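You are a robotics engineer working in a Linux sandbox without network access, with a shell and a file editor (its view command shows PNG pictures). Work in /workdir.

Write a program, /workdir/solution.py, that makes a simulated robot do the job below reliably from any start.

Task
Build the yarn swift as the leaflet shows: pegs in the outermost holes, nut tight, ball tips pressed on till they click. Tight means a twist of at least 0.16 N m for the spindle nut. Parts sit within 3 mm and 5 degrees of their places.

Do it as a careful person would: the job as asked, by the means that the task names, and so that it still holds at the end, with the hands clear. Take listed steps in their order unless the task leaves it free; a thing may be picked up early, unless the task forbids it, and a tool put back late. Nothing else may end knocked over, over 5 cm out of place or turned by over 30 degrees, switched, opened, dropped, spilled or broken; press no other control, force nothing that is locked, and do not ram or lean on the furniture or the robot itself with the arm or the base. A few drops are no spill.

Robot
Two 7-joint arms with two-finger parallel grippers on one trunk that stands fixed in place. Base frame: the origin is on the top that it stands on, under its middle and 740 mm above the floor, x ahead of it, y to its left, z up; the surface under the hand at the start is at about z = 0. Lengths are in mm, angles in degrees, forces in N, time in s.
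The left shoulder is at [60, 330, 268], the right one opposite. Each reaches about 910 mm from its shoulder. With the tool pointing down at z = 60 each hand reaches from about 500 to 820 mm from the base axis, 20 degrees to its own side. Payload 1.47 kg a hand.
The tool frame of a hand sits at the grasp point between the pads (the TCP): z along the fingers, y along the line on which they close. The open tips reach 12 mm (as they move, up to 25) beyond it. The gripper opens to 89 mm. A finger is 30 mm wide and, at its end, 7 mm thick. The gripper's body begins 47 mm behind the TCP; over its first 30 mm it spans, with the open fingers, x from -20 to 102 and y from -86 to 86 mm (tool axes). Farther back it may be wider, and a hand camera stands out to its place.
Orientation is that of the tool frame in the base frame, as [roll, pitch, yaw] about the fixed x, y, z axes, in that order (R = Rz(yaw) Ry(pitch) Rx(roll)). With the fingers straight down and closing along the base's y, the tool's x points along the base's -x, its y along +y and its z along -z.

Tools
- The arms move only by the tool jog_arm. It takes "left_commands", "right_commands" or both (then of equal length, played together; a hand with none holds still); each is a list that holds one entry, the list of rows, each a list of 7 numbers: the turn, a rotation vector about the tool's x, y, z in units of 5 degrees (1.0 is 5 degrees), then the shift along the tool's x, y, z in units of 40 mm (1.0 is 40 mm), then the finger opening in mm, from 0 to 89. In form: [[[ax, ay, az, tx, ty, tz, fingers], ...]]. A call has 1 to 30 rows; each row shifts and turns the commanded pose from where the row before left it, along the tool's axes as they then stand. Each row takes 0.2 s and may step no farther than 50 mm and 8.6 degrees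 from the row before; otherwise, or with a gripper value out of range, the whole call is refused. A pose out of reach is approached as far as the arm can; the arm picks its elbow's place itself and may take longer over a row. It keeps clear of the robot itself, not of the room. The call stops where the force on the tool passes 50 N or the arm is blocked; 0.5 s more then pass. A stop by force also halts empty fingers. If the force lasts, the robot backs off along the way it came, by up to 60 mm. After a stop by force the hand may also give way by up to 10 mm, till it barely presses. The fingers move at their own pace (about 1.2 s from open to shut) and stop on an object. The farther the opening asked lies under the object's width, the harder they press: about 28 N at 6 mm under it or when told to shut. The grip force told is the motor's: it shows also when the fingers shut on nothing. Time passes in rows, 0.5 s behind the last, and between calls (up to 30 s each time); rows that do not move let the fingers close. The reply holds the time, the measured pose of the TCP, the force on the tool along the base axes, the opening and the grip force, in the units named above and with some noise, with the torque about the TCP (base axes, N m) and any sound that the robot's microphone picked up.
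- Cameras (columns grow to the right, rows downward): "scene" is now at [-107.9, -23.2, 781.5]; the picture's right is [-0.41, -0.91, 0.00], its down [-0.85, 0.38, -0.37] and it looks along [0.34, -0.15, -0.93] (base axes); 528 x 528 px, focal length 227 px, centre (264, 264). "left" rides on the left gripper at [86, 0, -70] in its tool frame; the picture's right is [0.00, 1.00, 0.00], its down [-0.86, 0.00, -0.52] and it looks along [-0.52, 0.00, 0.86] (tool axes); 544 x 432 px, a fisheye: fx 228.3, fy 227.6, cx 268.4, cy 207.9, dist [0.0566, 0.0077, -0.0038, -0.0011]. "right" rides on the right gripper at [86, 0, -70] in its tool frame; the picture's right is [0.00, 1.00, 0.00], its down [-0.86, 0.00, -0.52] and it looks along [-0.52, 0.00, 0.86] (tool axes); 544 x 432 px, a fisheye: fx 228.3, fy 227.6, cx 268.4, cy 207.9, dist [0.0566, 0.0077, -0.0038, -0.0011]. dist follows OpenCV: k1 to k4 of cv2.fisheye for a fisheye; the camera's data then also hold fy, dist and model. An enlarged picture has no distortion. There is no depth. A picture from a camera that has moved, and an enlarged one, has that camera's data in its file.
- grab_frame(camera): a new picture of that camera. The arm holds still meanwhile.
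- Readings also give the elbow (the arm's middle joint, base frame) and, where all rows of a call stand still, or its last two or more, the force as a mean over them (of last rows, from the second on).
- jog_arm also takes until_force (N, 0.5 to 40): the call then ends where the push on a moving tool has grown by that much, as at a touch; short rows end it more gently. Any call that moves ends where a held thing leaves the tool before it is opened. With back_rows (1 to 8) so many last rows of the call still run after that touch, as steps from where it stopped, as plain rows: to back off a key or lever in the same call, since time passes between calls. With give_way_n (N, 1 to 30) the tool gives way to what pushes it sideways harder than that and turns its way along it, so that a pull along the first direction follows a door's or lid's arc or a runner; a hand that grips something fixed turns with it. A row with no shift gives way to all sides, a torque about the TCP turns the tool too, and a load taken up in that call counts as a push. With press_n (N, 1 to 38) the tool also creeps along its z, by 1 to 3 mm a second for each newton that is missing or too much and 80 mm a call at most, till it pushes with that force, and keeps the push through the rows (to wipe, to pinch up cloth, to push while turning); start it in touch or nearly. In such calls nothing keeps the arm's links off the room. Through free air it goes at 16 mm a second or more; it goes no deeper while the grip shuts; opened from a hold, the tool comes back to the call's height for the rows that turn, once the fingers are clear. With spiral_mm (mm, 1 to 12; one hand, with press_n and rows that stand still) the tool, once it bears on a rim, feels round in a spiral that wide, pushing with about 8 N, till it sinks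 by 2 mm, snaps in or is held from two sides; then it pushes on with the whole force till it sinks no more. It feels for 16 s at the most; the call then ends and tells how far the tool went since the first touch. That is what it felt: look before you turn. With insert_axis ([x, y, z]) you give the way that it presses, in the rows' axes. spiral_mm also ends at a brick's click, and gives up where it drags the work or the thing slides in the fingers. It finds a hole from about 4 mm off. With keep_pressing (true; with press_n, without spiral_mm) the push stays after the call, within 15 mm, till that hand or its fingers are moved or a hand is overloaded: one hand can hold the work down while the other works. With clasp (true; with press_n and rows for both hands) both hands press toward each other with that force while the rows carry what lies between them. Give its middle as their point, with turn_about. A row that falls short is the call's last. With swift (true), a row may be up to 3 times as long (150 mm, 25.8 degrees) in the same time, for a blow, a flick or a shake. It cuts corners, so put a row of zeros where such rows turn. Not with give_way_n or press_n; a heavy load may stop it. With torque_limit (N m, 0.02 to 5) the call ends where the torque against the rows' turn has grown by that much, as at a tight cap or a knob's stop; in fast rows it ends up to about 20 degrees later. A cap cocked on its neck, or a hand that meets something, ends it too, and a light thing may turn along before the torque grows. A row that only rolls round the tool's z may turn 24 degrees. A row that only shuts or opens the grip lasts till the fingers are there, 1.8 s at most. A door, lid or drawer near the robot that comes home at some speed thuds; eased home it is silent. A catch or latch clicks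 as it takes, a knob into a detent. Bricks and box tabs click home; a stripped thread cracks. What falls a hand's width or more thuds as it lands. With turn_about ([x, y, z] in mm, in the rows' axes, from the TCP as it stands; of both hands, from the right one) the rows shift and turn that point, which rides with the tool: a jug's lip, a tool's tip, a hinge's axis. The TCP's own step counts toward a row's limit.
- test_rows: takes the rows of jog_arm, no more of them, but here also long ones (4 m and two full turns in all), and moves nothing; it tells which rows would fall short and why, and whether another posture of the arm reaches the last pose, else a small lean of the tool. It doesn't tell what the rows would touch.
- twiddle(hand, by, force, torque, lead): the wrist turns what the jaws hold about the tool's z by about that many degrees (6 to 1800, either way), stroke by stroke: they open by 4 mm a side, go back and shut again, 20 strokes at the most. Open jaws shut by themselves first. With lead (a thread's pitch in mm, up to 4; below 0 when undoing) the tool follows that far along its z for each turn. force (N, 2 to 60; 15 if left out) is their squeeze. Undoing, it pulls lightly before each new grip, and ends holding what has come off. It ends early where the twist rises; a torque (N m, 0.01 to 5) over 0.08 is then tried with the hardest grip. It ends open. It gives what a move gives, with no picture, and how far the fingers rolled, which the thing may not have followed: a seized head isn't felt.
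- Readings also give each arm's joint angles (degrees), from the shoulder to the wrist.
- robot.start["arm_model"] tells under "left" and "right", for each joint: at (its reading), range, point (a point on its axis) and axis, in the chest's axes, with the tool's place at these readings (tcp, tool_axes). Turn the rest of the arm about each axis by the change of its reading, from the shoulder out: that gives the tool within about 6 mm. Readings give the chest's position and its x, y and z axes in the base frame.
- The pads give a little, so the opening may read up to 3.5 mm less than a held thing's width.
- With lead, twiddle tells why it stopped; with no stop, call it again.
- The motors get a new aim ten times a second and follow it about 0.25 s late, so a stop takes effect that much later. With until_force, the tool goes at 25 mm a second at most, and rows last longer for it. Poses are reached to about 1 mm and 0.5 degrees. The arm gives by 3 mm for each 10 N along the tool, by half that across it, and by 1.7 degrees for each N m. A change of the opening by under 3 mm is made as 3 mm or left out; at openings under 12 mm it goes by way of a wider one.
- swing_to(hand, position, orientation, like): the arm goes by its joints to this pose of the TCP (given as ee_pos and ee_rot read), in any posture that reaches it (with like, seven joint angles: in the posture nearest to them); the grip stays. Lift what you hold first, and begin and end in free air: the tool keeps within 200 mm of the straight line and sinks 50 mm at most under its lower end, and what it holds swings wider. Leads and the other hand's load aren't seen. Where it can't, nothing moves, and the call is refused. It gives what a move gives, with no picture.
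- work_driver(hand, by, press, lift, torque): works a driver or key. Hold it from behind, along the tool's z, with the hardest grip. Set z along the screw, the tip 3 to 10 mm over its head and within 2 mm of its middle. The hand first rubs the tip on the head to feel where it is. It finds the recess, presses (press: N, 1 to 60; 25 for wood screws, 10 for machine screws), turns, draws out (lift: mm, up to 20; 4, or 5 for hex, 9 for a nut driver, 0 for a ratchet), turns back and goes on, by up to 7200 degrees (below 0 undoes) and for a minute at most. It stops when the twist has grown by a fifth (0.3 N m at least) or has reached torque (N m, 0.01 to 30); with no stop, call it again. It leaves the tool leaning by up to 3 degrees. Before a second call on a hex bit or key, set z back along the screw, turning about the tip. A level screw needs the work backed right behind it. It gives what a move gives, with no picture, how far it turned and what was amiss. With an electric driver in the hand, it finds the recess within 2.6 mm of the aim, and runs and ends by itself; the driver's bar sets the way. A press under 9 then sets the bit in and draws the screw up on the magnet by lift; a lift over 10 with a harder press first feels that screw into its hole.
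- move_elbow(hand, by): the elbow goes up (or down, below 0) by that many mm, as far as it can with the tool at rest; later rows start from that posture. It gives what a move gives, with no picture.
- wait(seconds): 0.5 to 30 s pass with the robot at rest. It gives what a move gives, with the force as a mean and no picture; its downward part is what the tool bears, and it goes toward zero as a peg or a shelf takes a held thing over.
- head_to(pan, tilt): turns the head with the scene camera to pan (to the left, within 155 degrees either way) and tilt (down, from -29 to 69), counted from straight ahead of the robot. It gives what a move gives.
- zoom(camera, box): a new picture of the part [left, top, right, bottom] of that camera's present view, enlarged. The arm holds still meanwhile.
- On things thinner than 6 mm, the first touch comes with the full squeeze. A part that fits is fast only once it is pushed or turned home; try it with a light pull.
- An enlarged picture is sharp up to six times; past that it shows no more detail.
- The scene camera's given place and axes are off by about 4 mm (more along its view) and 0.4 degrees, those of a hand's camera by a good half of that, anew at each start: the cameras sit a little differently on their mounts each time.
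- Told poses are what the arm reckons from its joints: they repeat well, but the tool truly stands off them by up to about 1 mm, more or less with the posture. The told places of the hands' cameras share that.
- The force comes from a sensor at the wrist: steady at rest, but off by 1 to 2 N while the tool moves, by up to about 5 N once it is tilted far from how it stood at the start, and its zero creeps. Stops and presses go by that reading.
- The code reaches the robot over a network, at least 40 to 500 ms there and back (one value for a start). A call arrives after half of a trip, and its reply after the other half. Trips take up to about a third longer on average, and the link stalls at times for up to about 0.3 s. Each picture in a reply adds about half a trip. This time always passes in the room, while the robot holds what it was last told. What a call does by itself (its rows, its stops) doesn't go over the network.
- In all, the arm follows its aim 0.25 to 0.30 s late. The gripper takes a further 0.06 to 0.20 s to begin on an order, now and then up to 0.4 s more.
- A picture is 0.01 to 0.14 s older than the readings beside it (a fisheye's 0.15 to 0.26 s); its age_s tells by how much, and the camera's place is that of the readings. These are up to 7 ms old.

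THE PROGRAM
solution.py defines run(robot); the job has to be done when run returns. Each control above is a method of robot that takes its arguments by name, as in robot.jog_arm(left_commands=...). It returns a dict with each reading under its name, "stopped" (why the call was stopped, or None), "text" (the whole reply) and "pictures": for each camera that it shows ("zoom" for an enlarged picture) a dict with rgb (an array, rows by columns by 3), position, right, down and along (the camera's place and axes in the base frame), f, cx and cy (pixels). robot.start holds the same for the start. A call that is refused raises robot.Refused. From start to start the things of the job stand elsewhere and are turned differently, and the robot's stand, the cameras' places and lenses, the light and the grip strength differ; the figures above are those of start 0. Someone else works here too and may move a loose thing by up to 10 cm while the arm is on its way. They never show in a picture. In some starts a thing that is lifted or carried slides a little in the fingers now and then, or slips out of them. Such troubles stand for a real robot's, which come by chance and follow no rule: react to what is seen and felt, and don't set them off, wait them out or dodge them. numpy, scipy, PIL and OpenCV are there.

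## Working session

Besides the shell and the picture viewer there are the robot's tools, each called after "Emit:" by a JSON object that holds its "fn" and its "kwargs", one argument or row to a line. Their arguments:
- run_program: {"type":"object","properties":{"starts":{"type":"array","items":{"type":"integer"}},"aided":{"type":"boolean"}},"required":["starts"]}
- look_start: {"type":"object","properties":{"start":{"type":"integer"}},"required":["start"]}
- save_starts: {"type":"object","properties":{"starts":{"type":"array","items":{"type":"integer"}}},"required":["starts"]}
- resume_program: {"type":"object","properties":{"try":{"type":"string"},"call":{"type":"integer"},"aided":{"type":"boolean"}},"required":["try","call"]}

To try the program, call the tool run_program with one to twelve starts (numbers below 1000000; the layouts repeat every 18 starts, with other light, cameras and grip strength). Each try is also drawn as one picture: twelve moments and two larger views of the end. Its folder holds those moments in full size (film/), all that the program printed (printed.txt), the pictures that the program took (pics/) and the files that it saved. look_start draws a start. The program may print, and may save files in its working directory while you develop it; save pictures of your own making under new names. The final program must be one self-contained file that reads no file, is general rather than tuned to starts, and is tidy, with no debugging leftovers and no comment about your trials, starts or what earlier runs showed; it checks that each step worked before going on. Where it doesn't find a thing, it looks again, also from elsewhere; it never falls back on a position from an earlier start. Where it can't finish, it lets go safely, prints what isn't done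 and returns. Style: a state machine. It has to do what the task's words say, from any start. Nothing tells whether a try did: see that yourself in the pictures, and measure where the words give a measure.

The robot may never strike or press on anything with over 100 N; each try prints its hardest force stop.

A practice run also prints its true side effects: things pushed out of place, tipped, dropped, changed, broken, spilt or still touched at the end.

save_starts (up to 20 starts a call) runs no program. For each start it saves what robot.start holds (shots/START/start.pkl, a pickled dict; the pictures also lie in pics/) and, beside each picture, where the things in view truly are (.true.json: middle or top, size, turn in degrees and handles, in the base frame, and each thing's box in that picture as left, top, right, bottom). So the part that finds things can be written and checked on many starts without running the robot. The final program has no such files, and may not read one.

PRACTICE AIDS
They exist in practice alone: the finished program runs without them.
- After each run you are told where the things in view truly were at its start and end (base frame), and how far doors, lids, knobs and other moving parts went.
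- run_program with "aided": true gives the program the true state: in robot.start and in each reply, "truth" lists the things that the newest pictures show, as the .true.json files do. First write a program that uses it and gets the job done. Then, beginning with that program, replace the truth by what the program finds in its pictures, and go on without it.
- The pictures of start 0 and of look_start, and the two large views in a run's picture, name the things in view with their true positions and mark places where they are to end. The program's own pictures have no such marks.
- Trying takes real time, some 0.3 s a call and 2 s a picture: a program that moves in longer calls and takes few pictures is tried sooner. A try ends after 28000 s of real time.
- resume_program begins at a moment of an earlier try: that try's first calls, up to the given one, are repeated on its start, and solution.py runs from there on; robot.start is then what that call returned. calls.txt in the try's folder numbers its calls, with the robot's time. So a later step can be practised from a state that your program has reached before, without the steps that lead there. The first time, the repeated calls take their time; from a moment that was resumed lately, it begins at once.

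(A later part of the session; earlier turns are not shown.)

```bash
cd /workdir && cat src/20_vision.py
```

```text
# ---------------------------------------------------------------- pictures

# Colours as log(R/G), log(G/B) and log(G) against the table's: (middle, spread).
COLOURS = {
    'table': ((0, 0, -.1), (.09, .09, .7)),
    'white': ((.17, .2, .7), (.08, .09, .3)),
    'paper': ((.2, .27, .45), (.08, .1, .35)),
    'pine': ((.32, .48, .5), (.09, .14, .3)),
    'walnut': ((.42, .32, -.3), (.12, .11, .45)),
    'oak': ((.4, .52, -.15), (.1, .13, .4)),
    'cherry': ((.68, .52, -.4), (.13, .18, .5)),
    'red': ((1.08, .24, -.7), (.22, .14, .6)),
    'brass': ((.45, 1.15, -.1), (.17, .35, .6)),
}
TO_TONES = np.array([[1, 0, 0], [-1, 1, 1], [0, -1, 0]], np.float32)


def sample(image, pixels):
    """The image at pixel places of any shape; NaN outside of it."""
    spots = pixels.reshape(-1, pixels.shape[-2], 2).astype(np.float32)
    found = cv2.remap(image, spots, None, cv2.INTER_LINEAR, borderValue=(np.nan,) * 4)
    return found.reshape(pixels.shape[:-1] + image.shape[2:])


class Picture:
    """A pinhole picture, its camera's told pose and the correction of that pose."""

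    def __init__(self, data, mount=np.eye(4), gripper=None):
        self.gripper = gripper
        axes = np.stack([data['right'], data['down'], data['along']], 1)
        self.told = frame(data['position'], Rot.from_matrix(axes).as_matrix())
        self.pose = self.told @ mount
        self.focal, self.centre = data['f'], np.array([data['cx'], data['cy']]) - .5
        self.rgb = np.asarray(data['rgb'], np.float32)

    def project(self, points):
        local = (points - place_of(self.pose)) @ self.pose[:3, :3]
        return self.focal * local[..., :2] / np.maximum(local[..., 2:], 1e-3) + self.centre

    def scale(self, point):
        """Pixels per mm at a point."""
        return self.focal / ((point - place_of(self.pose)) @ self.pose[:3, 2])

    def hides(self, points):
        """Which points lie behind the fingers or the body of the camera's own gripper."""
        if self.gripper is None:
            return np.zeros(len(points), bool)
        tool, opening, reach = self.gripper
        points, eye = carry(inv(tool), points), carry(inv(tool), place_of(self.pose))
        x, y, z = np.moveaxis(eye + (points - eye)[:, None] * np.linspace(.3, 1, 60)[:, None], -1, 0)
        out = abs(y) - opening / 2
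        finger = (abs(x) < 16) & (z < reach + 1) & (out > -.5) & (out < np.interp(z, (-30, -5, reach), (45, 14, 9)))
        return np.any(finger | (x < 21) & (z < -45), 1)

    def tones(self, blur):
        return np.log(cv2.GaussianBlur(self.rgb, (0, 0), blur) + 6) @ TO_TONES

    def table_tone(self):
        """The tone of the blue table top, which serves as the white balance."""
        tones = self.tones(2)[::4, ::4].reshape(-1, 3)
        warmth = tones[:, 0] + tones[:, 1]
        return np.median(tones[warmth < np.percentile(warmth, 8) + .13], 0)

    def slopes(self, blur):
        """Structure tensor (xx, xy, yy) of the colour, with light and shade counting less."""
        image = np.log(cv2.GaussianBlur(self.rgb, (0, 0), blur) + 20) @ TO_TONES
        image *= np.float32([1, 1, .4]) * blur
        dy, dx = np.gradient(image, axis=(0, 1))
        return np.stack([(dx * dx).sum(2), (dx * dy).sum(2), (dy * dy).sum(2)], 2)


def likeness(tones, *colours):
    """How much each tone looks like one of the colours, from 0 to 1."""
    miss = np.min([np.sum(((tones - COLOURS[c][0]) / COLOURS[c][1]) ** 2, -1) for c in colours], 0)
    return np.nan_to_num(1 / (1 + (miss / 5) ** 3)).astype(np.float32)


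# ---------------------------------------------------------------- finding things from afar

# Seen from above at a height: a rectangle, or a disc (no width), of some colours on the table.
# A sighting counts from the least score on.
Patch = namedtuple('Patch', 'colours height length width least')
PATCHES = {
    'foot': Patch(('walnut',), 18, 300, 40, .66),
    'arm': Patch(('pine',), 15, 440, 34, .6),
    'rack': Patch(('oak', 'cherry'), 20, 232, 50, .5),
    'leaflet': Patch(('paper',), 0, 420, 10, .6),
    'spacer': Patch(('cherry',), 20, 40, 0, .6),
    'washer': Patch(('white',), 6, 32, 0, .75),
    'nut': Patch(('brass',), 8, 26, 0, .55),
    'ball': Patch(('red',), 12, 26, 0, .4),
}
CELL = 2.5
Sighting = namedtuple('Sighting', 'score pose')


def patch_points(kind):
    """Sample points inside a thing's patch and around it."""
    length, width = PATCHES[kind].length, PATCHES[kind].width
    if not width:
        rim = flat(np.arange(0, 360, 22.5))[:, :2]
        return (np.vstack([rim * length * .27, rim * length * .38]),
                np.vstack([rim * (length * .62 + 4), rim * (length * .62 + 8)]))
    along = np.linspace(4 - length / 2, length / 2 - 4, 16)
    ends = [(s * (length / 2 + gap), 0) for s in (1, -1) for gap in (6, 9, 12, 16)]
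    if kind == 'leaflet':
        return np.array([(x, 5) for x in along]), np.array([(x, -9) for x in along] + ends)
    inside = [(x, s * (width / 2 - 5)) for x in along for s in (1, -1)]
    return np.array(inside), np.array([(x, s * (width / 2 + 9)) for x in along for s in (1, -1)] + ends)


def sight(picture, kind, count):
    """The best places of a kind of thing in a picture from high up."""
    colours, height, length, width, least = PATCHES[kind]
    eye = place_of(picture.pose)
    corner = np.array([-300., eye[1] - 700])
    cells = np.stack(np.meshgrid(np.arange(450), np.arange(560), indexing='ij'), -1)
    ground = np.dstack([corner + CELL * cells, np.full(cells.shape[:2], height)])
    tones = sample(picture.tones(.8), picture.project(ground)) - picture.table_tone()
    own = likeness(tones, *colours)
    around = likeness(tones, 'table', *(('cherry',) if kind == 'rack' else ()))
    inside, outside = patch_points(kind)

    def rate(spots, yaws):
        turns = upright((0, 0, 0), yaws)[:, :2, :2] / CELL
        means = [np.nan_to_num(sample(image, (spots[:, None] + points @ turns.transpose(0, 2, 1))[..., ::-1])).mean(1)
                 for image, points in ((own, inside), (around, outside))]
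        return means[0] * means[1]

    step = 2 if width else 1
    seeds = np.argwhere(cv2.blur(own, (5, 5))[::step, ::step] > .25)[:30000] * step
    if not len(seeds):
        return []
    yaws = [0] if not width else np.arange(-140, -39, 3) if kind == 'leaflet' else np.arange(0, 180, 3)
    scores = np.array([rate(seeds, np.full(len(seeds), yaw)) for yaw in yaws])
    best, found = scores.max(0), []
    fine = np.stack(np.meshgrid(*[np.linspace(-3, 3, 13)] * 2, np.linspace(-3, 3, 13) if width else [0]), -1)
    while len(found) < count and best.max() > .15:
        i = best.argmax()
        trials = fine.reshape(-1, 3) + [*seeds[i], yaws[scores[:, i].argmax()]]
        rates = rate(trials[:, :2], trials[:, 2])
        x, y, yaw = trials[rates >= rates.max() * .97].mean(0)
        pose = upright([*(corner + CELL * np.array([x, y])), 0], yaw)
        found.append(Sighting(float(rates.max()), pose))
        local = abs((seeds - [x, y]) * CELL @ pose[:2, :2])
        best[(local[:, 0] < length * .7) & (local[:, 1] < (width or length) * .7)] = 0
    return [s for s in found if s.score > least]


def table_sides(pictures):
    """The y of the table's right and left edge, as far as the pictures show it."""
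    ys = np.arange(-1300., 1300, 10)
    ground = np.stack(np.meshgrid(np.arange(0., 700, 10), ys, [0.]), -1)[:, :, 0]
    blue = np.max([likeness(sample(p.tones(.8), p.project(ground)) - p.table_tone(), 'table') for p in pictures], 0)
    rows = ys[np.sum(blue > .6, 1) >= 8]
    if not len(rows):
        raise Trouble('the table is not in view')
    return rows.min(), rows.max()


# ---------------------------------------------------------------- measuring from near by

def outline(solids, pose, eye):
    """Points on the edges that an eye sees of a body, and their directions, in its own frame."""
    eye = carry(inv(pose), eye)
    points, tangents = (np.vstack(v) for v in zip(*(e for s in solids for e in s.edges(eye))))
    rays = points[:, None] + unit(eye - points)[:, None] * np.geomspace(1.2, 110, 22)[:, None]
    seen = ~np.any([s.holds(rays).any(1) for s in solids], 0)
    return points[seen], tangents[seen]


def edge_strength(slopes, pixels, normals):
    xx, xy, yy = np.moveaxis(sample(slopes, pixels), -1, 0)
    u, v = normals[..., 0], normals[..., 1]
    across = np.maximum(xx * u * u + 2 * xy * u * v + yy * v * v, 0)
    return np.sqrt(across) - np.sqrt(np.maximum(xx + yy - across, 0))


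class Trace:
    """A body's outline in one picture, and the picture's edges next to it."""
    MARGIN = 6

    def __init__(self, picture, solids, pose):
        self.picture = picture
        points, tangents = outline(solids, pose, place_of(picture.pose))
        pixels = picture.project(carry(pose, points))
        inside = np.all((pixels > self.MARGIN) & (pixels < len(picture.rgb) - self.MARGIN), 1)
        inside &= ~picture.hides(carry(pose, points))
        self.points, self.pixels = points[inside], pixels[inside]
        ahead = picture.project(carry(pose, self.points + .1 * tangents[inside])) - self.pixels
        self.normals = unit(ahead[:, ::-1] * [1, -1])
        self.scale = picture.scale(carry(pose, self.points))

    def snap(self, slopes, span):
        """Takes for each point the strongest edge within span mm across the outline."""
        offsets = np.linspace(-span, span, 33)
        steps = self.normals[:, None] * (self.scale[:, None] * offsets)[..., None]
        strength = np.nan_to_num(edge_strength(slopes, self.pixels[:, None] + steps, self.normals[:, None]))
        peaks = np.zeros_like(strength)
        middle = strength[:, 1:-1]
        peaks[:, 1:-1] = middle * ((middle >= strength[:, 2:]) & (middle >= strength[:, :-2]))
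        rows, best = np.arange(len(peaks)), (peaks * (1 - .6 * (offsets / span) ** 2)).argmax(1)
        self.edges = self.pixels + steps[rows, best]
        self.weights = np.clip(peaks[rows, best] / .02 - .2, 0, 1)

    def misses(self, pose):
        pixels = self.picture.project(carry(pose, self.points))
        return np.sum((pixels - self.edges) * self.normals, 1) / self.scale


Fit = namedtuple('Fit', 'pose support traces')


def fit(pictures, solids, guess, spread, search, pivot=np.zeros(3)):
    """Lays a body's outline on the edges in the pictures.

    spread tells how far the pose may be off, as shift and turn (about pivot) in the guess's own axes.
    The shifts up to search (by axis) are tried out first. support is the share of the outline found.
    """
    spread, six = np.array(spread, float), np.zeros(6)
    free = spread > 0
    traces = [Trace(p, solids, guess) for p in pictures]
    if min(len(t.points) for t in traces) < 12:
        return Fit(guess, 0., traces)
    step = max(.5, max(search) / 20)
    grid = np.stack(np.meshgrid(*[np.arange(-(s // step), s // step + 1) * step for s in search]), -1).reshape(-1, 3)
    score = 0
    for t in traces:
        few = slice(None, None, 1 + len(t.points) // 250)
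        pixels = t.picture.project(carry(guess, t.points[few] + grid[:, None]))
        blur = max(1.2, .8 * step * np.median(t.scale))
        strength = np.nan_to_num(edge_strength(t.picture.slopes(blur), pixels, t.normals[few]))
        score = score + (strength / (abs(strength) + .04)).mean(1)
    six[:3] = grid[np.argmax(score)]
    slopes = [p.slopes(1.5) for p in pictures]

    def pose_at(values):
        six[free] = values
        return guess @ frame(pivot) @ nudge(six) @ frame(-pivot)

    def residuals(values):
        pose = pose_at(values)
        return np.concatenate([t.weights * t.misses(pose) for t in traces] + [.25 * values / spread[free]])

    pose = guess @ nudge(six)
    for span in (2.5, 1.6, 1., .7):
        traces = [Trace(p, solids, pose) for p in pictures]
        if min(len(t.points) for t in traces) < 12:
            return Fit(guess, 0., traces)
        for t, s in zip(traces, slopes):
            t.snap(s, span)
        pose = pose_at(least_squares(residuals, six[free], loss='cauchy', f_scale=span / 4, max_nfev=12).x)
    support = min(np.mean(t.weights * (abs(t.misses(pose)) < .5)) for t in traces)
    return Fit(pose, float(support), traces)


def shows(picture, solids, pose):
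    """The share of a body's outline that the picture shows at a pose."""
    trace = Trace(picture, solids, pose)
    if len(trace.points) < 12:
        return 0.
    trace.snap(picture.slopes(1.5), 1.5)
    return float(np.mean(trace.weights * (abs(trace.misses(pose)) < 1.2)))


def best_turn(picture, solids, pose, span):
    """The pose, turned about its z by up to span, at which a body's outline lies best on the picture's edges."""
    slopes, poses = picture.slopes(3), pose @ upright((0, 0, 0), np.arange(-span, span + .1, .75))

    def score(trial):
        trace = Trace(picture, solids, trial)
        if len(trace.points) < 12:
            return -1
        strength = np.nan_to_num(edge_strength(slopes, trace.pixels[None], trace.normals))
        return np.mean(strength / (abs(strength) + .04))

    return max(poses, key=score)


def fit_mount(pictures, solids, guess):
    """Corrects a camera's place on its hand from pictures of one body: the correction and the body's pose."""
    spread = np.array([2.5] * 3 + [.25] * 3 + [30, 30, .3, 5])
    values = np.zeros(10)

    def pose_at(v):
        for picture in pictures:
            picture.pose = picture.told @ nudge(v[:6])
        return guess @ upright(v[6:9], v[9])

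    def residuals(v):
        pose = pose_at(v)
        return np.concatenate([t.weights * t.misses(pose) for t in traces] + [.5 * v / spread])

    for search in (10, 2):
        pose = pose_at(values)
        fits = [fit([p], solids, pose, (5, 5, 1.5, 0, 0, 2), (search, search, 0)) for p in pictures]
        traces = [f.traces[0] for f in fits if f.support > .35]
        if len(traces) < 3:
            raise Trouble('the spindle is not seen well enough to check the camera')
        values = least_squares(residuals, values, loss='soft_l1', f_scale=.25, max_nfev=30).x
    return nudge(values[:6]), pose_at(values)
```

```bash
cd /workdir && cat src/30_arms.py
```

```text
# ---------------------------------------------------------------- the arms

class Chain:
    """One arm's joints, built from the model that the robot gives."""

    def __init__(self, model, chest):
        self.at = np.array(model['at'])
        self.limits = np.array(model['range'])
        self.points = np.array(model['point']) + chest
        self.axes = unit(np.array(model['axis']))
        self.tcp = np.array(model['tcp']) + chest
        self.tool = Rot.from_matrix(np.array(model['tool_axes']).T).as_matrix()
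        self.shoulder = self.points[0]
        points, axes, tool = (v[0] for v in self.forward(np.zeros((1, 7))))
        self.signs = np.sign([axes[0, 2], axes[4, 2], axes[6, 2]])
        self.upper, self.fore = points[3] - points[1], points[4] - points[3]
        self.wrist = place_of(tool) - points[4]

    def forward(self, q):
        """Joint points, joint axes and tool poses for rows of joint angles."""
        turn, shift = np.tile(np.eye(3), (len(q), 1, 1)), np.zeros((len(q), 3))
        points, axes = [], []
        for j in range(7):
            points.append(turn @ self.points[j] + shift)
            axes.append(turn @ self.axes[j])
            step = Rot.from_rotvec(np.outer(q[:, j] - self.at[j], self.axes[j]), degrees=True)
            turn = turn @ step.as_matrix()
            shift = points[-1] - turn @ self.points[j]
        return np.stack(points, 1), np.stack(axes, 1), frame(turn @ self.tcp + shift, turn @ self.tool)

    def inverse(self, poses):
        """Joint angles with the elbow upright for tool poses, and which of them are in reach."""
        poses = np.reshape(poses, (-1, 4, 4))
        z = poses[:, :3, 2]
        upper, fore = norm(self.upper), norm(self.fore)
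        hub = place_of(poses) - self.wrist[2] * z - self.shoulder
        out = unit(hub * [1, 1, 0])
        side = unit(out - z * dot(out, z)[:, None])
        for _ in range(8):
            wrist = hub + self.wrist[0] * side
            ahead, span = np.sign(dot(wrist, out)), np.maximum(norm(wrist), 1.)
            azimuth = heading_of(wrist * ahead[:, None])
            rise = np.arctan2(norm(wrist[:, :2]) * ahead, wrist[:, 2])
            a, b = (np.arccos(np.clip((m * m + span ** 2 - n * n) / (2 * m * span), -1, 1))
                    for m, n in ((upper, fore), (fore, upper)))
            pitch = rise + b - math.atan2(self.fore[0], self.fore[2])
            axis = flat(azimuth) * np.sin(pitch)[:, None] + UP * np.cos(pitch)[:, None]
            normal = flat(azimuth + 90)
            hinge = np.cross(axis, z)
            hinge = unit(hinge * np.sign(dot(hinge, normal))[:, None] + 1e-3 * normal)
            before, side = side, unit(np.cross(z, hinge))

        def angle(start, end, about):
            return np.degrees(np.arctan2(dot(np.cross(start, end), about), dot(start, end)))

        shoulder = np.degrees(rise - a - math.atan2(self.upper[0], self.upper[2]))
        q = np.stack([azimuth * self.signs[0], shoulder, 0 * azimuth, np.degrees(pitch) - shoulder,
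                      angle(normal, hinge, axis) * self.signs[1], angle(axis, z, hinge),
                      angle(side, poses[:, :3, 0], z) * self.signs[2]], 1)
        ok = (span < upper + fore - 12) & (span > 90) & (norm(side - before) < .01)
        ok &= np.all((q > self.limits[:, 0] + 4) & (q < self.limits[:, 1] - 4), 1)
        return q, ok


SHUT_TIP = 24.3


def tip_reach(opening):
    """How far the fingertips stand beyond the TCP."""
    return float(np.interp(opening, (22, 32, 45, 60, 75, 89), (25, 24.7, 23.5, 20.9, 17, 12)))


class Hand:
    """An arm with its gripper and camera. aim is the pose that the motors were last given."""

    def __init__(self, robot, name, readings):
        self.robot, self.name, self.readings = robot, name, readings
        self.chain = Chain(robot.start['arm_model'][name], np.array(robot.start['chest position']))
        lens = robot.start['pictures'][name]
        self.eye = inv(self.pose) @ Picture(lens).told
        self.lens = np.array([[lens['f'], 0, lens['cx']], [0, lens['fy'], lens['cy']], [0, 0, 1]])
        self.distortion, self.picture_size = np.array(lens['dist'], float), lens['rgb'].shape[1::-1]
        self.mount = np.eye(4)
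        self.aim, self.opening, self.trail = self.pose, min(self.width, 89.), []
        self.load, self.load_pose, self.clicked = None, None, False

    def reading(self, what):
        return np.array(self.readings[f'{self.name}_{what}'], float)

    @property
    def pose(self):
        return frame(self.reading('ee_pos'), Rot.from_euler('xyz', self.reading('ee_rot'), degrees=True).as_matrix())

    @property
    def joints(self):
        return self.reading('joint angles')

    @property
    def width(self):
        return float(self.reading('width'))

    @property
    def thrust(self):
        """How hard the hand presses down."""
        return float(self.reading('contact_force')[2])

    @property
    def holding(self):
        return self.load is not None and self.width > 3 and self.reading('finger_force') > 10

    def call(self, control, **arguments):
        try:
            reply = getattr(self.robot, control)(**arguments)
        except self.robot.Refused as refusal:
            raise Trouble(f'{control} was refused: {refusal}') from refusal
        self.readings.update({key: value for key, value in reply.items() if key != 'pictures'})
        heard = reply['text'].partition('heard:')[2]
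        self.clicked |= 'snap' in heard or 'click' in heard
        return reply

    def jog(self, poses, **options):
        """One row to each of the poses. Tells why the call stopped early, if it did."""
        rows = [[*(turn_between(a, b) / 5), *(place_of(inv(a) @ b) / 40), self.opening]
                for a, b in zip([self.aim, *poses], poses)]
        stopped = self.call('jog_arm', **{f'{self.name}_commands': [np.array(rows).tolist()]}, **options)['stopped']
        if 'press_n' in options:
            self.aim = self.pose
        elif stopped:
            way = unit(place_of(poses[-1]) - place_of(self.aim))
            self.aim = shifted(self.aim, way * dot(way, place_of(self.pose) - place_of(self.aim)))
        else:
            self.aim = poses[-1]
        if norm(place_of(self.aim) - place_of(self.pose)) > 8 + .6 * norm(self.reading('contact_force')):
            self.aim = self.pose
            return stopped or 'fell short'
        return stopped

    def glide(self, goal, step=30., **options):
        """Moves in a straight line, by step mm a row. Tells why it stopped early, if it did."""
        count = math.ceil(max(norm(place_of(goal) - place_of(self.aim)) / step,
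                              norm(turn_between(self.aim, goal)) / min(step / 2, 7), 1e-3))
        poses = [between(self.aim, goal, (k + 1) / count) for k in range(count)]
        for first in range(0, count, 30):
            stopped = self.jog(poses[first:first + 30], **options)
            if stopped:
                return stopped
        return None

    def move(self, goal, step=30., **options):
        stopped = self.glide(goal, step, **options)
        if stopped:
            raise Trouble(f'the {self.name} hand was stopped: {stopped}')

    def home_in(self, goal, tolerance=.35):
        """Comes down on a pose, again and again with the miss taken out, as the joints have play."""
        aim = goal
        for _ in range(3):
            self.move(raised(aim, 8))
            self.jog([raised(aim, 4), aim])
            miss = place_of(goal) - place_of(self.pose)
            if norm(miss[:2]) < tolerance:
                break
            aim = shifted(aim, .7 * miss)

    def swing(self, goal, joints):
        angles = Rot.from_matrix(goal[:3, :3]).as_euler('xyz', degrees=True)
        stopped = self.call('swing_to', hand=self.name, position=place_of(goal).tolist(),
                            orientation=angles.tolist(), like=joints.tolist())['stopped']
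        self.aim = self.pose if stopped else goal
        if stopped:
            raise Trouble(f'the {self.name} arm was stopped: {stopped}')

    def set_fingers(self, opening):
        self.opening = float(np.clip(opening, 0, 89))
        for _ in range(3):
            before = self.width
            self.jog([self.aim] * 2)
            if abs(self.width - self.opening) < 2 or abs(self.width - before) < .5 or self.reading('finger_force') > 15:
                break

    def look(self, point, radius):
        """An enlarged picture of what lies within radius of a point."""
        local = carry(inv(self.pose @ self.eye), point)
        middle = cv2.fisheye.distortPoints(local[None, None, :2] / max(local[2], 1.), self.lens, self.distortion)[0, 0]
        half = int(np.clip(self.lens[0, 0] * radius / norm(local), 36, 140))
        corner = np.clip(middle - half, 0, np.array(self.picture_size) - 2 * half).astype(int)
        return self.zoom([*corner.tolist(), *(corner + 2 * half).tolist()])

    def zoom(self, box):
        data = self.call('zoom', camera=self.name, box=box)['pictures']['zoom']
        return Picture(data, self.mount, (self.pose, self.width, tip_reach(self.width)))


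class Push:
    """A push at the end of an arm. The cross tips on its spindle under it, so the hand follows that arc.

    seat is the tool's pose with the part home and the cross level; height tells how far the part is from home.
    """
    PLAY, SLACK, GIVE = 4.3, .7, .11

    def __init__(self, hand, hub, seat, height):
        out = unit((place_of(seat) - hub) * [1, 1, 0])
        self.hand, self.seat, self.pivot, self.axis = hand, seat, hub + 10 * out, np.cross(UP, out)
        self.rest, self.lead = hand.thrust, UP * height
        self.follow([self.tipped(shifted(seat, self.lead), angle) for angle in np.linspace(0, self.PLAY, 10)])

    def tipped(self, pose, angle):
        return frame(self.pivot) @ nudge([0, 0, 0, *(self.axis * angle)]) @ frame(-self.pivot) @ pose

    def follow(self, poses):
        stopped = self.hand.jog(poses)
        if stopped:
            raise Trouble(f'the push was stopped: {stopped}')
        self.force = self.hand.thrust - self.rest
        self.angle = self.PLAY + self.SLACK + self.GIVE * self.force
        *self.drift, self.height = place_of(self.tipped(self.hand.pose, -self.angle)) - place_of(self.seat)

    def press(self, force, lowest):
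        """Goes deeper till the part clicks, the force is reached or the height is down to lowest."""
        while not self.hand.clicked and self.force < force and self.height > lowest:
            by = np.clip(.6 * (force - self.force), 1, 2.5)
            self.lead = self.lead - [*(.4 * np.array(self.drift)), by]
            self.follow([self.tipped(shifted(self.seat, self.lead + UP * left), self.angle) for left in (by / 2, 0)])

    def rock(self, radius):
        """Circles about the line of the push, to free a part that has tilted or caught on an edge."""
        leads = [*(self.lead + radius * flat(np.arange(0, 361, 45))), self.lead]
        self.follow([self.tipped(shifted(self.seat, lead), self.angle) for lead in leads])

    def ease_off(self):
        """Takes the force off and lets the cross come back level."""
        slack = UP * self.height
        self.hand.jog([self.tipped(shifted(self.seat, slack + (self.lead - slack) * max(2 * share - 1, 0)), self.angle * share)
                       for share in np.linspace(1, 0, 12)])
```

```bash
cd /workdir && cat src/40_room.py src/50_plan.py
```

```text
# ---------------------------------------------------------------- keeping clear of things

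# A box about a pose; radius rounds its upright edges outward and pad all of them.
Obstacle = namedtuple('Obstacle', 'pose half radius pad', defaults=(0., 0.))
TABLE_FAR, WALL_GAP = 750., 85.
# Nearer than this to the other arm, or to a shoulder's column, the robot may refuse a move.
ARM_GAP, COLUMN_GAP = 64., 16.
LEAFLET_SLANT, LEAFLET_LEAN = 305., 30.


def post(x, y, radius, bottom, top):
    return Obstacle(frame((x, y, (bottom + top) / 2)), (0, 0, (top - bottom) / 2), radius)


MAST = [post(0, 0, 52, 0, 98), Obstacle(nudge([-72, 0, 450, 0, -4.6, 0]), (0, 0, 380), 34.)]


def obstacles_of(name, pose):
    kind = KINDS[name]
    if name == 'leaflet':
        sheet = pose @ nudge([0, 0, 0, -LEAFLET_LEAN, 0, 0]) @ frame((0, 0, LEAFLET_SLANT / 2))
        return [Obstacle(sheet, (kind.length / 2, 2, LEAFLET_SLANT / 2)),
                Obstacle(pose @ frame((0, 230, kind.top / 2)), (kind.length / 2, 80, kind.top / 2))]
    middle, half = pose @ frame((0, 0, (kind.bottom + kind.top) / 2)), (kind.top - kind.bottom) / 2
    if not kind.length:
        return [Obstacle(middle, (0, 0, half), kind.width / 2)]
    found = [Obstacle(middle, (kind.length / 2, kind.width / 2, half))]
    if name == 'base':
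        found.append(Obstacle(pose @ frame((0, 0, SPINDLE_TOP / 2)), (0, 0, SPINDLE_TOP / 2), 4.))
    return found


def gaps(obstacles, balls):
    """The least distance between the obstacles and each row of balls (x, y, z, radius)."""
    centres = balls[..., :3].reshape(-1, 3).T
    least = np.full(centres.shape[1], 999.)
    for o in obstacles:
        x, y, z = abs(o.pose[:3, :3].T @ (centres - place_of(o.pose)[:, None])) - np.reshape(o.half, (3, 1))
        side = np.sqrt(np.maximum(x, 0) ** 2 + np.maximum(y, 0) ** 2) + np.minimum(np.maximum(x, y), 0) - o.radius
        gap = np.sqrt(np.maximum(side, 0) ** 2 + np.maximum(z, 0) ** 2) + np.minimum(np.maximum(side, z), 0)
        least = np.minimum(least, gap - o.pad)
    return (least.reshape(balls.shape[:-1]) - balls[..., 3]).min(-1)


def placed(poses, balls):
    """Balls given in a frame, at each of that frame's poses."""
    centres = balls[:, :3] @ np.swapaxes(poses[..., :3, :3], -1, -2) + place_of(poses)[..., None, :]
    return np.concatenate([centres, np.broadcast_to(balls[:, 3:], centres.shape[:-1] + (1,))], -1)


def part_balls(name):
    kind = KINDS[name]
    if kind.length:
        end = (kind.length - kind.width) / 2 + 4
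        return np.array([(x, 0, kind.top / 2, kind.width / 2) for x in np.linspace(-end, end, int(end / 10))])
    heights = np.arange(kind.bottom + 7, kind.top, 14) if name == 'peg' else [kind.top / 2]
    return np.array([(0, 0, z, kind.width / 2) for z in heights])


def gripper_balls(opening):
    pad, tip, knuckle = opening / 2, tip_reach(opening), 33 + .43 * opening
    half = [(x, pad + 3.5, tip - 4, 4) for x in (-11, 0, 11)]
    half += [(x, pad + 6, tip - back, 6.5) for x in (-9, 9) for back in (15, 27)]
    half += [(0, pad + 16, -14, 15), (0, knuckle, -34, 16), (0, 28, -64, 20), (0, 16, -112, 34), (-34, 8, -92, 20)]
    middle = [(0, 0, -66, 19), (50, 0, -80, 18), (86, 0, -72, 20), (0, 0, -160, 44)]
    return np.array(half + [(x, -y, z, r) for x, y, z, r in half] + middle)


def arm_balls(chain, q):
    """Balls along the upper arm and along the rest of the arm, and the tool's poses."""
    points, axes, tool = chain.forward(q)
    shoulder, top, elbow, wrist, hub = (points[:, j] for j in (1, 2, 3, 4, 6))
    fore = unit(axes[:, 4] * np.sign(dot(axes[:, 4], wrist - elbow))[:, None])

    def stack(*balls):
        return np.stack([np.c_[centre, np.full(len(q), radius)] for centre, radius in balls], 1)

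    upper = stack((shoulder, 68), *((shoulder + (top - shoulder) * share, 62) for share in (.25, .5, .75)))
    rest = stack((elbow, 80), *((wrist - fore * back, 56) for back in (280, 210, 140, 70)), (wrist, 60),
                 (hub, 44), (hub - tool[:, :3, 2] * 50, 48), (hub - tool[:, :3, 2] * 97, 56))
    return upper, rest, tool


def shortest_way(chain, nodes, clearance, margin):
    """The joint angles on the way from the first node to the second; near these two it may pass closer than margin."""
    allowed = np.minimum(clearance(nodes) - 3, margin)
    cost = norm((nodes[:, None] - nodes) * [1, 1, 1, .7, .3, .3, .3]) + 25
    clear = set()
    while True:
        before = dijkstra(cost, indices=0, return_predecessors=True)[1]
        if before[1] < 0:
            return None
        path = [1]
        while path[0]:
            path.insert(0, before[path[0]])
        for a, b in set(zip(path, path[1:])) - clear:
            line = np.linspace(nodes[a], nodes[b], 6 + int(abs(nodes[b] - nodes[a]).max() / 2))
            gone = np.r_[0, np.cumsum(norm(np.diff(place_of(chain.forward(line)[2]), axis=0)))] * margin / 250
            if np.any(clearance(line) < np.minimum(np.minimum(allowed[a] + gone, allowed[b] + gone[-1] - gone), margin)):
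                cost[a, b] = cost[b, a] = 0
                break
            clear.add((a, b))
        else:
            return nodes[path[1:]]


class Room:
    """What stands where, and ways for the arms between it."""
    MARGIN = 25.

    def __init__(self, hands, table_sides):
        self.hands, self.table_sides, self.leeway = hands, table_sides, 0.
        self.parts = [Part(name) for name in KIT]

    def named(self, *names):
        return [part for part in self.parts if part.name in names]

    def missing(self):
        return [part for part in self.parts if part.pose is None]

    def shapes(self, parts):
        return [o for part in parts if part.pose is not None for o in obstacles_of(part.name, part.pose)]

    def take_stock(self, pictures):
        """Looks for the missing parts in pictures from high up."""
        seen = {}
        for part in self.missing():
            patch = part.kind.patch
            same = [other for other in self.parts if other.kind.patch == patch]
            if patch not in seen:
                mounted = self.shapes(other for other in same if other.fitted)
                seen[patch] = [s for picture in pictures for s in sight(picture, patch, len(same) + 2) if gaps(
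                    mounted, np.linspace([*place_of(s.pose), 6], [*place_of(picture.pose), 6], 60)) > 0]
            taken = MAST + self.columns() + self.shapes(self.parts)
            free = [s for s in seen[patch] if gaps(taken, np.array([[*place_of(s.pose)[:2], 3, 6]])) > 0]
            if free:
                self.put(part, max(free, key=lambda s: s.score - .1 * sum(
                    norm(place_of(s.pose - miss)) < 15 for miss in part.misses)).pose)

    def put(self, part, pose):
        """Notes where a part was found. The rack takes its pegs along."""
        if part.name == 'rack' and part.misses:
            before = part.misses[-1]
            pose = upright(place_of(pose), yaw_of(before) + wrap(yaw_of(pose) - yaw_of(before), 180))
            for peg in self.racked():
                peg.pose = pose @ inv(before) @ peg.pose
        elif part.name == 'rack':
            self.parts += [Part('peg', pose @ frame((x, 0, part.kind.top))) for x in RACK_PLACES]
        part.pose = pose

    def racked(self):
        return [peg for peg in self.named('peg') if not peg.fitted and peg.pose is not None and tilt_of(peg.pose) < 10]

    def walls(self):
        return [Obstacle(frame((0, self.table_sides[0] - WALL_GAP - 500, 0)), (2000, 500, 2000)),
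                Obstacle(frame((TABLE_FAR + WALL_GAP + 500, 0, 0)), (500, 2000, 2000))]

    def columns(self):
        return [post(*hand.chain.shoulder[:2], 64, 0, 290) for hand in self.hands]

    def obstacles(self, hand, without=()):
        """Everything that a hand's arm has to keep clear of, but the table."""
        found = self.walls() + MAST + [column._replace(pad=COLUMN_GAP - self.leeway) for column in self.columns()]
        for other in self.hands:
            if other is not hand:
                upper, rest, tool = arm_balls(other.chain, other.joints[None])
                balls = np.vstack([upper[0], rest[0], placed(tool[0], gripper_balls(other.opening)[-8:])])
                found += [Obstacle(frame(ball[:3]), (0, 0, 0), 0., ball[3] + ARM_GAP - self.leeway) for ball in balls]
        return found + self.shapes(part for part in self.parts if part is not hand.load and part not in without)

    def clearance(self, hand, q, obstacles, tool_balls):
        """How far the arm, with these balls at its tool, keeps from the obstacles and from itself."""
        upper, rest, tool = arm_balls(hand.chain, q)
        carried = placed(tool, tool_balls)
        apart = norm(carried[:, :, None, :3] - upper[:, None, :, :3]) - carried[:, :, None, 3] - upper[:, None, :, 3]
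        return np.minimum.reduce([gaps(obstacles, np.hstack([rest, carried])), apart.min((1, 2)),
                                  gaps(self.walls(), upper) + self.MARGIN])

    def route(self, hand, start, goal, obstacles, tool_balls):
        """Joint angles to swing through, one after the other, from start to goal; or None."""
        obstacles = obstacles + [Obstacle(frame((0, 0, -500)), (2000, 2000, 500))]
        ends = hand.chain.forward(np.stack([start, goal]))[2]
        vias = [raised(end, by) for end in ends for by in (40, 90, 150, 220)]
        vias += [shifted(end, (by, 0, by / 2)) for end in ends for by in (70, 150)]
        foot = hand.chain.shoulder * [1, 1, 0]
        for share in (0, .5, 1):
            pose = hand.chain.forward((start + (goal - start) * share)[None])[2][0]
            out = unit(place_of(pose) * [1, 1, 0] - foot)
            vias += [frame(foot + out * radius + UP * z, pose[:3, :3])
                     for radius in (240, 340, 440) for z in (200, 290, 380)]
        q, ok = hand.chain.inverse(np.array(vias))
        q = np.vstack([q[ok], *hand.trail])

        def clearance(joints):
            return self.clearance(hand, joints, obstacles, tool_balls)

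        for margin in (self.MARGIN, self.MARGIN / 3):
            path = shortest_way(hand.chain, np.vstack([start, goal, q[clearance(q) > margin]]), clearance, margin)
            if path is not None:
                return path
        return None

    def travel(self, hand, goal):
        """Swings a hand, with what it holds, to a pose in free air."""
        q, ok = hand.chain.inverse(goal)
        balls = gripper_balls(hand.width)
        if hand.load:
            balls = np.vstack([balls, placed(hand.load_pose, part_balls(hand.load.name))])
        path = self.route(hand, hand.joints, q[0], self.obstacles(hand), balls) if ok[0] else None
        if path is None:
            raise Trouble(f'the {hand.name} hand has no free way to {place_of(goal).round()}')
        stops, hand.trail = [], [hand.joints, *path]
        for a, b in zip(hand.trail, path):
            count = 1 + int(abs(b - a)[0] / 75)
            stops += [a + (b - a) * (k + 1) / count for k in range(count)]
        for joints in stops[:-1]:
            hand.swing(hand.chain.forward(joints[None])[2][0], joints)
        hand.swing(goal, stops[-1])


# ---------------------------------------------------------------- planning

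HOVER, FINGER_PLAY, FINGER_HALF = 70., 14., 15.
ARM_LEVEL = 70.
QUARTERS = (0, 90, 180, 270)
LOWER_ARM, UPPER_ARM = 4, 5

# A step of the leaflet: the part, the step whose part carries it, and its place on that part.
Step = namedtuple('Step', 'name on place')
STEPS = [
    Step('base', None, np.eye(4)),
    Step('foot', 0, upright((0, 0, 0), 90)),
    Step('spacer', 0, frame((0, 0, 22))),
    Step('washer', 0, frame((0, 0, 62))),
    Step('lower arm', 0, frame((0, 0, ARM_LEVEL))),
    Step('upper arm', LOWER_ARM, upright((0, 0, 0), 90)),
    Step('washer', 0, frame((0, 0, ARM_LEVEL + 18))),
    Step('nut', 0, frame((0, 0, ARM_LEVEL + 28))),
    *(Step('peg', arm, upright(flat(yaw) * PEG_RADIUS + UP * 18, yaw))
      for arm in (LOWER_ARM, UPPER_ARM) for yaw in (0, 180)),
    *(Step('ball', peg, frame((0, 0, PEG_SHOULDER))) for peg in range(8, 12)),
]

# How a part is taken: the width between the fingers, how low their tips may go, and the choices
# of lean, of the place along a bar and of the camera's heading.
Grip = namedtuple('Grip', 'width floor leans offsets headings', defaults=((0,), (0,)))
GRIPS = {
    'base': Grip(8.2, 58, (0, 15, 28), (0,), range(0, 180, 15)),
    'foot': Grip(40, 2.5, (0, 12), (68,)),
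    'lower arm': Grip(34, 2, (0, 12, -12), (44, 70), (180, 0)),
    'upper arm': Grip(34, 2, (0, 12, -12), (44, 70), (180, 0)),
    'spacer': Grip(38, 27, (0, 12, -12)),
    'washer': Grip(32, 1, (0, 7, -7)),
    'nut': Grip(30.5, 3, (0,)),
    'peg': Grip(14, 45, (0, 15, -15, 30)),
    'ball': Grip(27.8, 1.5, (0, 12, -12)),
}
# Leans that only serve to fetch a small part out of a tight corner.
STEEP_LEANS = (0, 12, 20, 27, 33, -20, -27, -35, -45)

# hold is the tool's pose in the part's frame; pick and put are the tool's poses in the room.
Move = namedtuple('Move', 'score hand hold pick put')


def holds_of(part, steep):
    """Tool poses in a part's frame, each with its drawback."""
    grip, found = GRIPS[part.name], []
    leans = STEEP_LEANS if steep and not part.kind.length else grip.leans
    for lean, offset, heading in product(leans, grip.offsets, grip.headings):
        # The fingers' lower corner stands so near that their slanting edge meets the part low down.
        side, a = math.copysign(1, lean), math.radians(abs(lean))
        beside = min(FINGER_HALF * math.cos(a), min(part.kind.top / 4, 4) / max(math.tan(a), .01))
        corner = downward((offset, 0, grip.floor) + flat(heading) * side * beside, heading, lean)
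        found.append((corner @ frame((-side * FINGER_HALF, 0, -tip_reach(grip.width))),
                      abs(lean) * 12 / max(*leans, 1) + (offset - grip.offsets[0]) / 3))
    return found


def turns_of(name):
    return upright((0, 0, 0), np.arange(0., 360, 180 if KINDS[name].length else 15))


def rise_over(name, target):
    """How far over its place a part is brought, so that the camera sees that place."""
    if name in ('peg', 'ball') or target[2, 3] < 1 and name != 'foot':
        return 60.
    return SPINDLE_TOP - target[2, 3] + (30 if KINDS[name].length else 62 if name == 'spacer' else 42)


def ease(room, hand, poses, rise, obstacles, opening):
    """How well a hand can work at each pose and above it: a score and the joint angles."""
    q, ok = hand.chain.inverse(np.concatenate([poses, raised(poses, rise)]))
    gap = np.full(len(q), -1.)
    if ok.any():
        gap[ok] = room.clearance(hand, q[ok], obstacles, gripper_balls(opening))
    gap = gap.reshape(2, -1).min(0)
    q = q[:len(poses)]
    score = np.minimum(gap, 20) - np.maximum(abs(q[:, 6]) - 60, 0) / 20 - np.maximum(abs(q[:, 3] - 104) - 64, 0) / 2
    return np.where(gap > 2, score, -np.inf), q


def moves_for(room, hand, part, target, steep=False):
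    """Ways for one hand to bring a part to a target pose, the best first."""
    obstacles = room.obstacles(hand, without=[part])
    opening, turns = GRIPS[part.name].width + FINGER_PLAY, turns_of(part.name)
    below = [p for p in room.parts if p.fitted and norm(place_of(p.pose)[:2] - place_of(target)[:2]) < 10]
    beside = room.obstacles(hand, without=[part] + below)
    found = []
    for hold, drawback in holds_of(part, steep):
        picks, puts = part.pose @ turns @ hold, target @ turns @ hold
        pick_scores, pick_q = ease(room, hand, picks, HOVER, obstacles, opening)
        if pick_scores.max() == -np.inf:
            continue
        put_scores, put_q = ease(room, hand, puts, rise_over(part.name, target), beside, opening)
        scores = pick_scores[:, None] + put_scores - abs(pick_q[:, None, 6] - put_q[:, 6]) / 40 - drawback
        for i, j in zip(*np.unravel_index(np.argsort(-scores, None)[:4], scores.shape)):
            if scores[i, j] > -np.inf:
                found.append(Move(scores[i, j], hand, hold, picks[i], puts[j]))
    return sorted(found, key=lambda move: -move.score)


def can_carry(room, part, move, target):
    """Whether a free way leads from where a part is lifted to where it is lowered."""
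    ends = np.stack([raised(move.pick, HOVER), raised(move.put, rise_over(part.name, target))])
    q = move.hand.chain.inverse(ends)[0]
    balls = np.vstack([gripper_balls(GRIPS[part.name].width), placed(inv(move.hold), part_balls(part.name))])
    obstacles = room.obstacles(move.hand, without=[part])
    return (room.clearance(move.hand, q, obstacles, balls).min() > 1
            and room.route(move.hand, q[0], q[1], obstacles, balls) is not None)


def best_move(room, hand, parts, target, steep=False):
    """The best way for a hand to bring one of the parts to the target: the part and the move."""
    options = [(part, move) for part in parts for move in moves_for(room, hand, part, target, steep)]
    options.sort(key=lambda option: -option[1].score)
    return next((option for option in options[:8] if can_carry(room, *option, target)), None)


def rank_sites(room, hand):
    """Poses for the base foot around where it lies, by the room that they leave the swift and the hand."""
    base, = room.named('base')
    grid = np.stack(np.meshgrid(np.arange(-100., 241, 10), np.arange(-200., 201, 10), np.arange(-85., 86, 5)), -1).reshape(-1, 3)
    sites = upright(place_of(base.pose) + grid * [1, 1, 0], yaw_of(base.pose) + grid[:, 2])
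    fixed = room.walls() + MAST + room.columns()
    lying = fixed + room.shapes(p for p in room.parts if p is not base)
    standing = fixed + room.shapes(room.named('leaflet', 'rack'))
    standing += [post(*place_of(p.pose)[:2], 60 if p.kind.length else 30, 0, 200)
                 for p in room.named('lower arm', 'upper arm', 'washer', 'nut', 'peg', 'ball')]

    def cross(radii, z, radius):
        return np.array([(*(flat(yaw) * r)[:2], z, radius) for yaw in QUARTERS for r in radii])

    ends = placed(sites, cross([PEG_RADIUS], 0, 0))[..., :2]
    spans = norm(ends - hand.chain.shoulder[:2])
    score = np.minimum.reduce([norm(place_of(sites)[:, :2] - hand.chain.shoulder[:2]) - 195,
                               spans.min(1) - 130, 620 - spans.max(1), ends[..., 0].min(1) - 60,
                               ends[..., 1].min(1) - room.table_sides[0], room.table_sides[1] - ends[..., 1].max(1)])
    for obstacles, balls in ((lying, cross(range(30, 140, 26), 11, 22)),
                             (standing, np.vstack([cross(range(80, 210, 25), 78, 19), cross([PEG_RADIUS], 170, 25)]))):
        open_ = score > 0
        score[open_] = np.minimum(score[open_], gaps(obstacles, placed(sites[open_], balls)))
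    score = np.minimum(score, 45) - norm(grid[:, :2]) / 60 - abs(grid[:, 2]) / 40 - 999 * (score < 5)
    while score.max() > -100:
        best = score.argmax()
        yield sites[best]
        score[norm((grid - grid[best]) * [1, 1, 2]) < 35] = -999


def resting_places(room, near):
    """Poses on the table with room for the fingers around them, the nearest first."""
    right, left = room.table_sides
    spots = np.stack(np.meshgrid(np.arange(60., 520, 30), np.arange(right + 60, left - 60, 30), [0.]), -1).reshape(-1, 3)
    column = np.array([(0, 0, z, 60) for z in (10, 70, 130)])
    spots = spots[gaps(MAST + room.columns() + room.shapes(room.parts), placed(frame(spots), column)) > 0]
    return frame(spots[np.argsort(norm(spots - near))])


def best_relay(room, worker, parts, target):
    """How a hand can set one of the parts down where the worker can take it: the part, the move and the place."""
    for hand, part in product(sorted(room.hands, key=lambda h: h is not worker), parts):
        for spot in resting_places(room, (place_of(part.pose) + place_of(target)) / 2)[:80:5]:
            onward = moves_for(room, worker, Part(part.name, spot), target)
            found = onward and onward[0].score > 10 and best_move(room, hand, [part], spot, steep=True)
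            if found:
                return *found, spot
    return None


def rehearse(room, hand, site):
    """How many of the steps a hand can do with the base at a site."""
    room, built = copy(room), []
    room.parts = [copy(part) for part in room.parts]
    for step in STEPS:
        target = site if step.on is None else built[step.on].pose @ step.place
        spare = [part for part in room.named(step.name) if not part.fitted]
        found = best_move(room, hand, spare, target)
        if not found and (spare[0].kind.length or not any(
                moves_for(room, hand, Part(step.name, spot), target) for spot in resting_places(room, place_of(site))[:60:10])):
            break
        part = found[0] if found else spare[0]
        part.pose, part.fitted = target, True
        built.append(part)
    return len(built)
```

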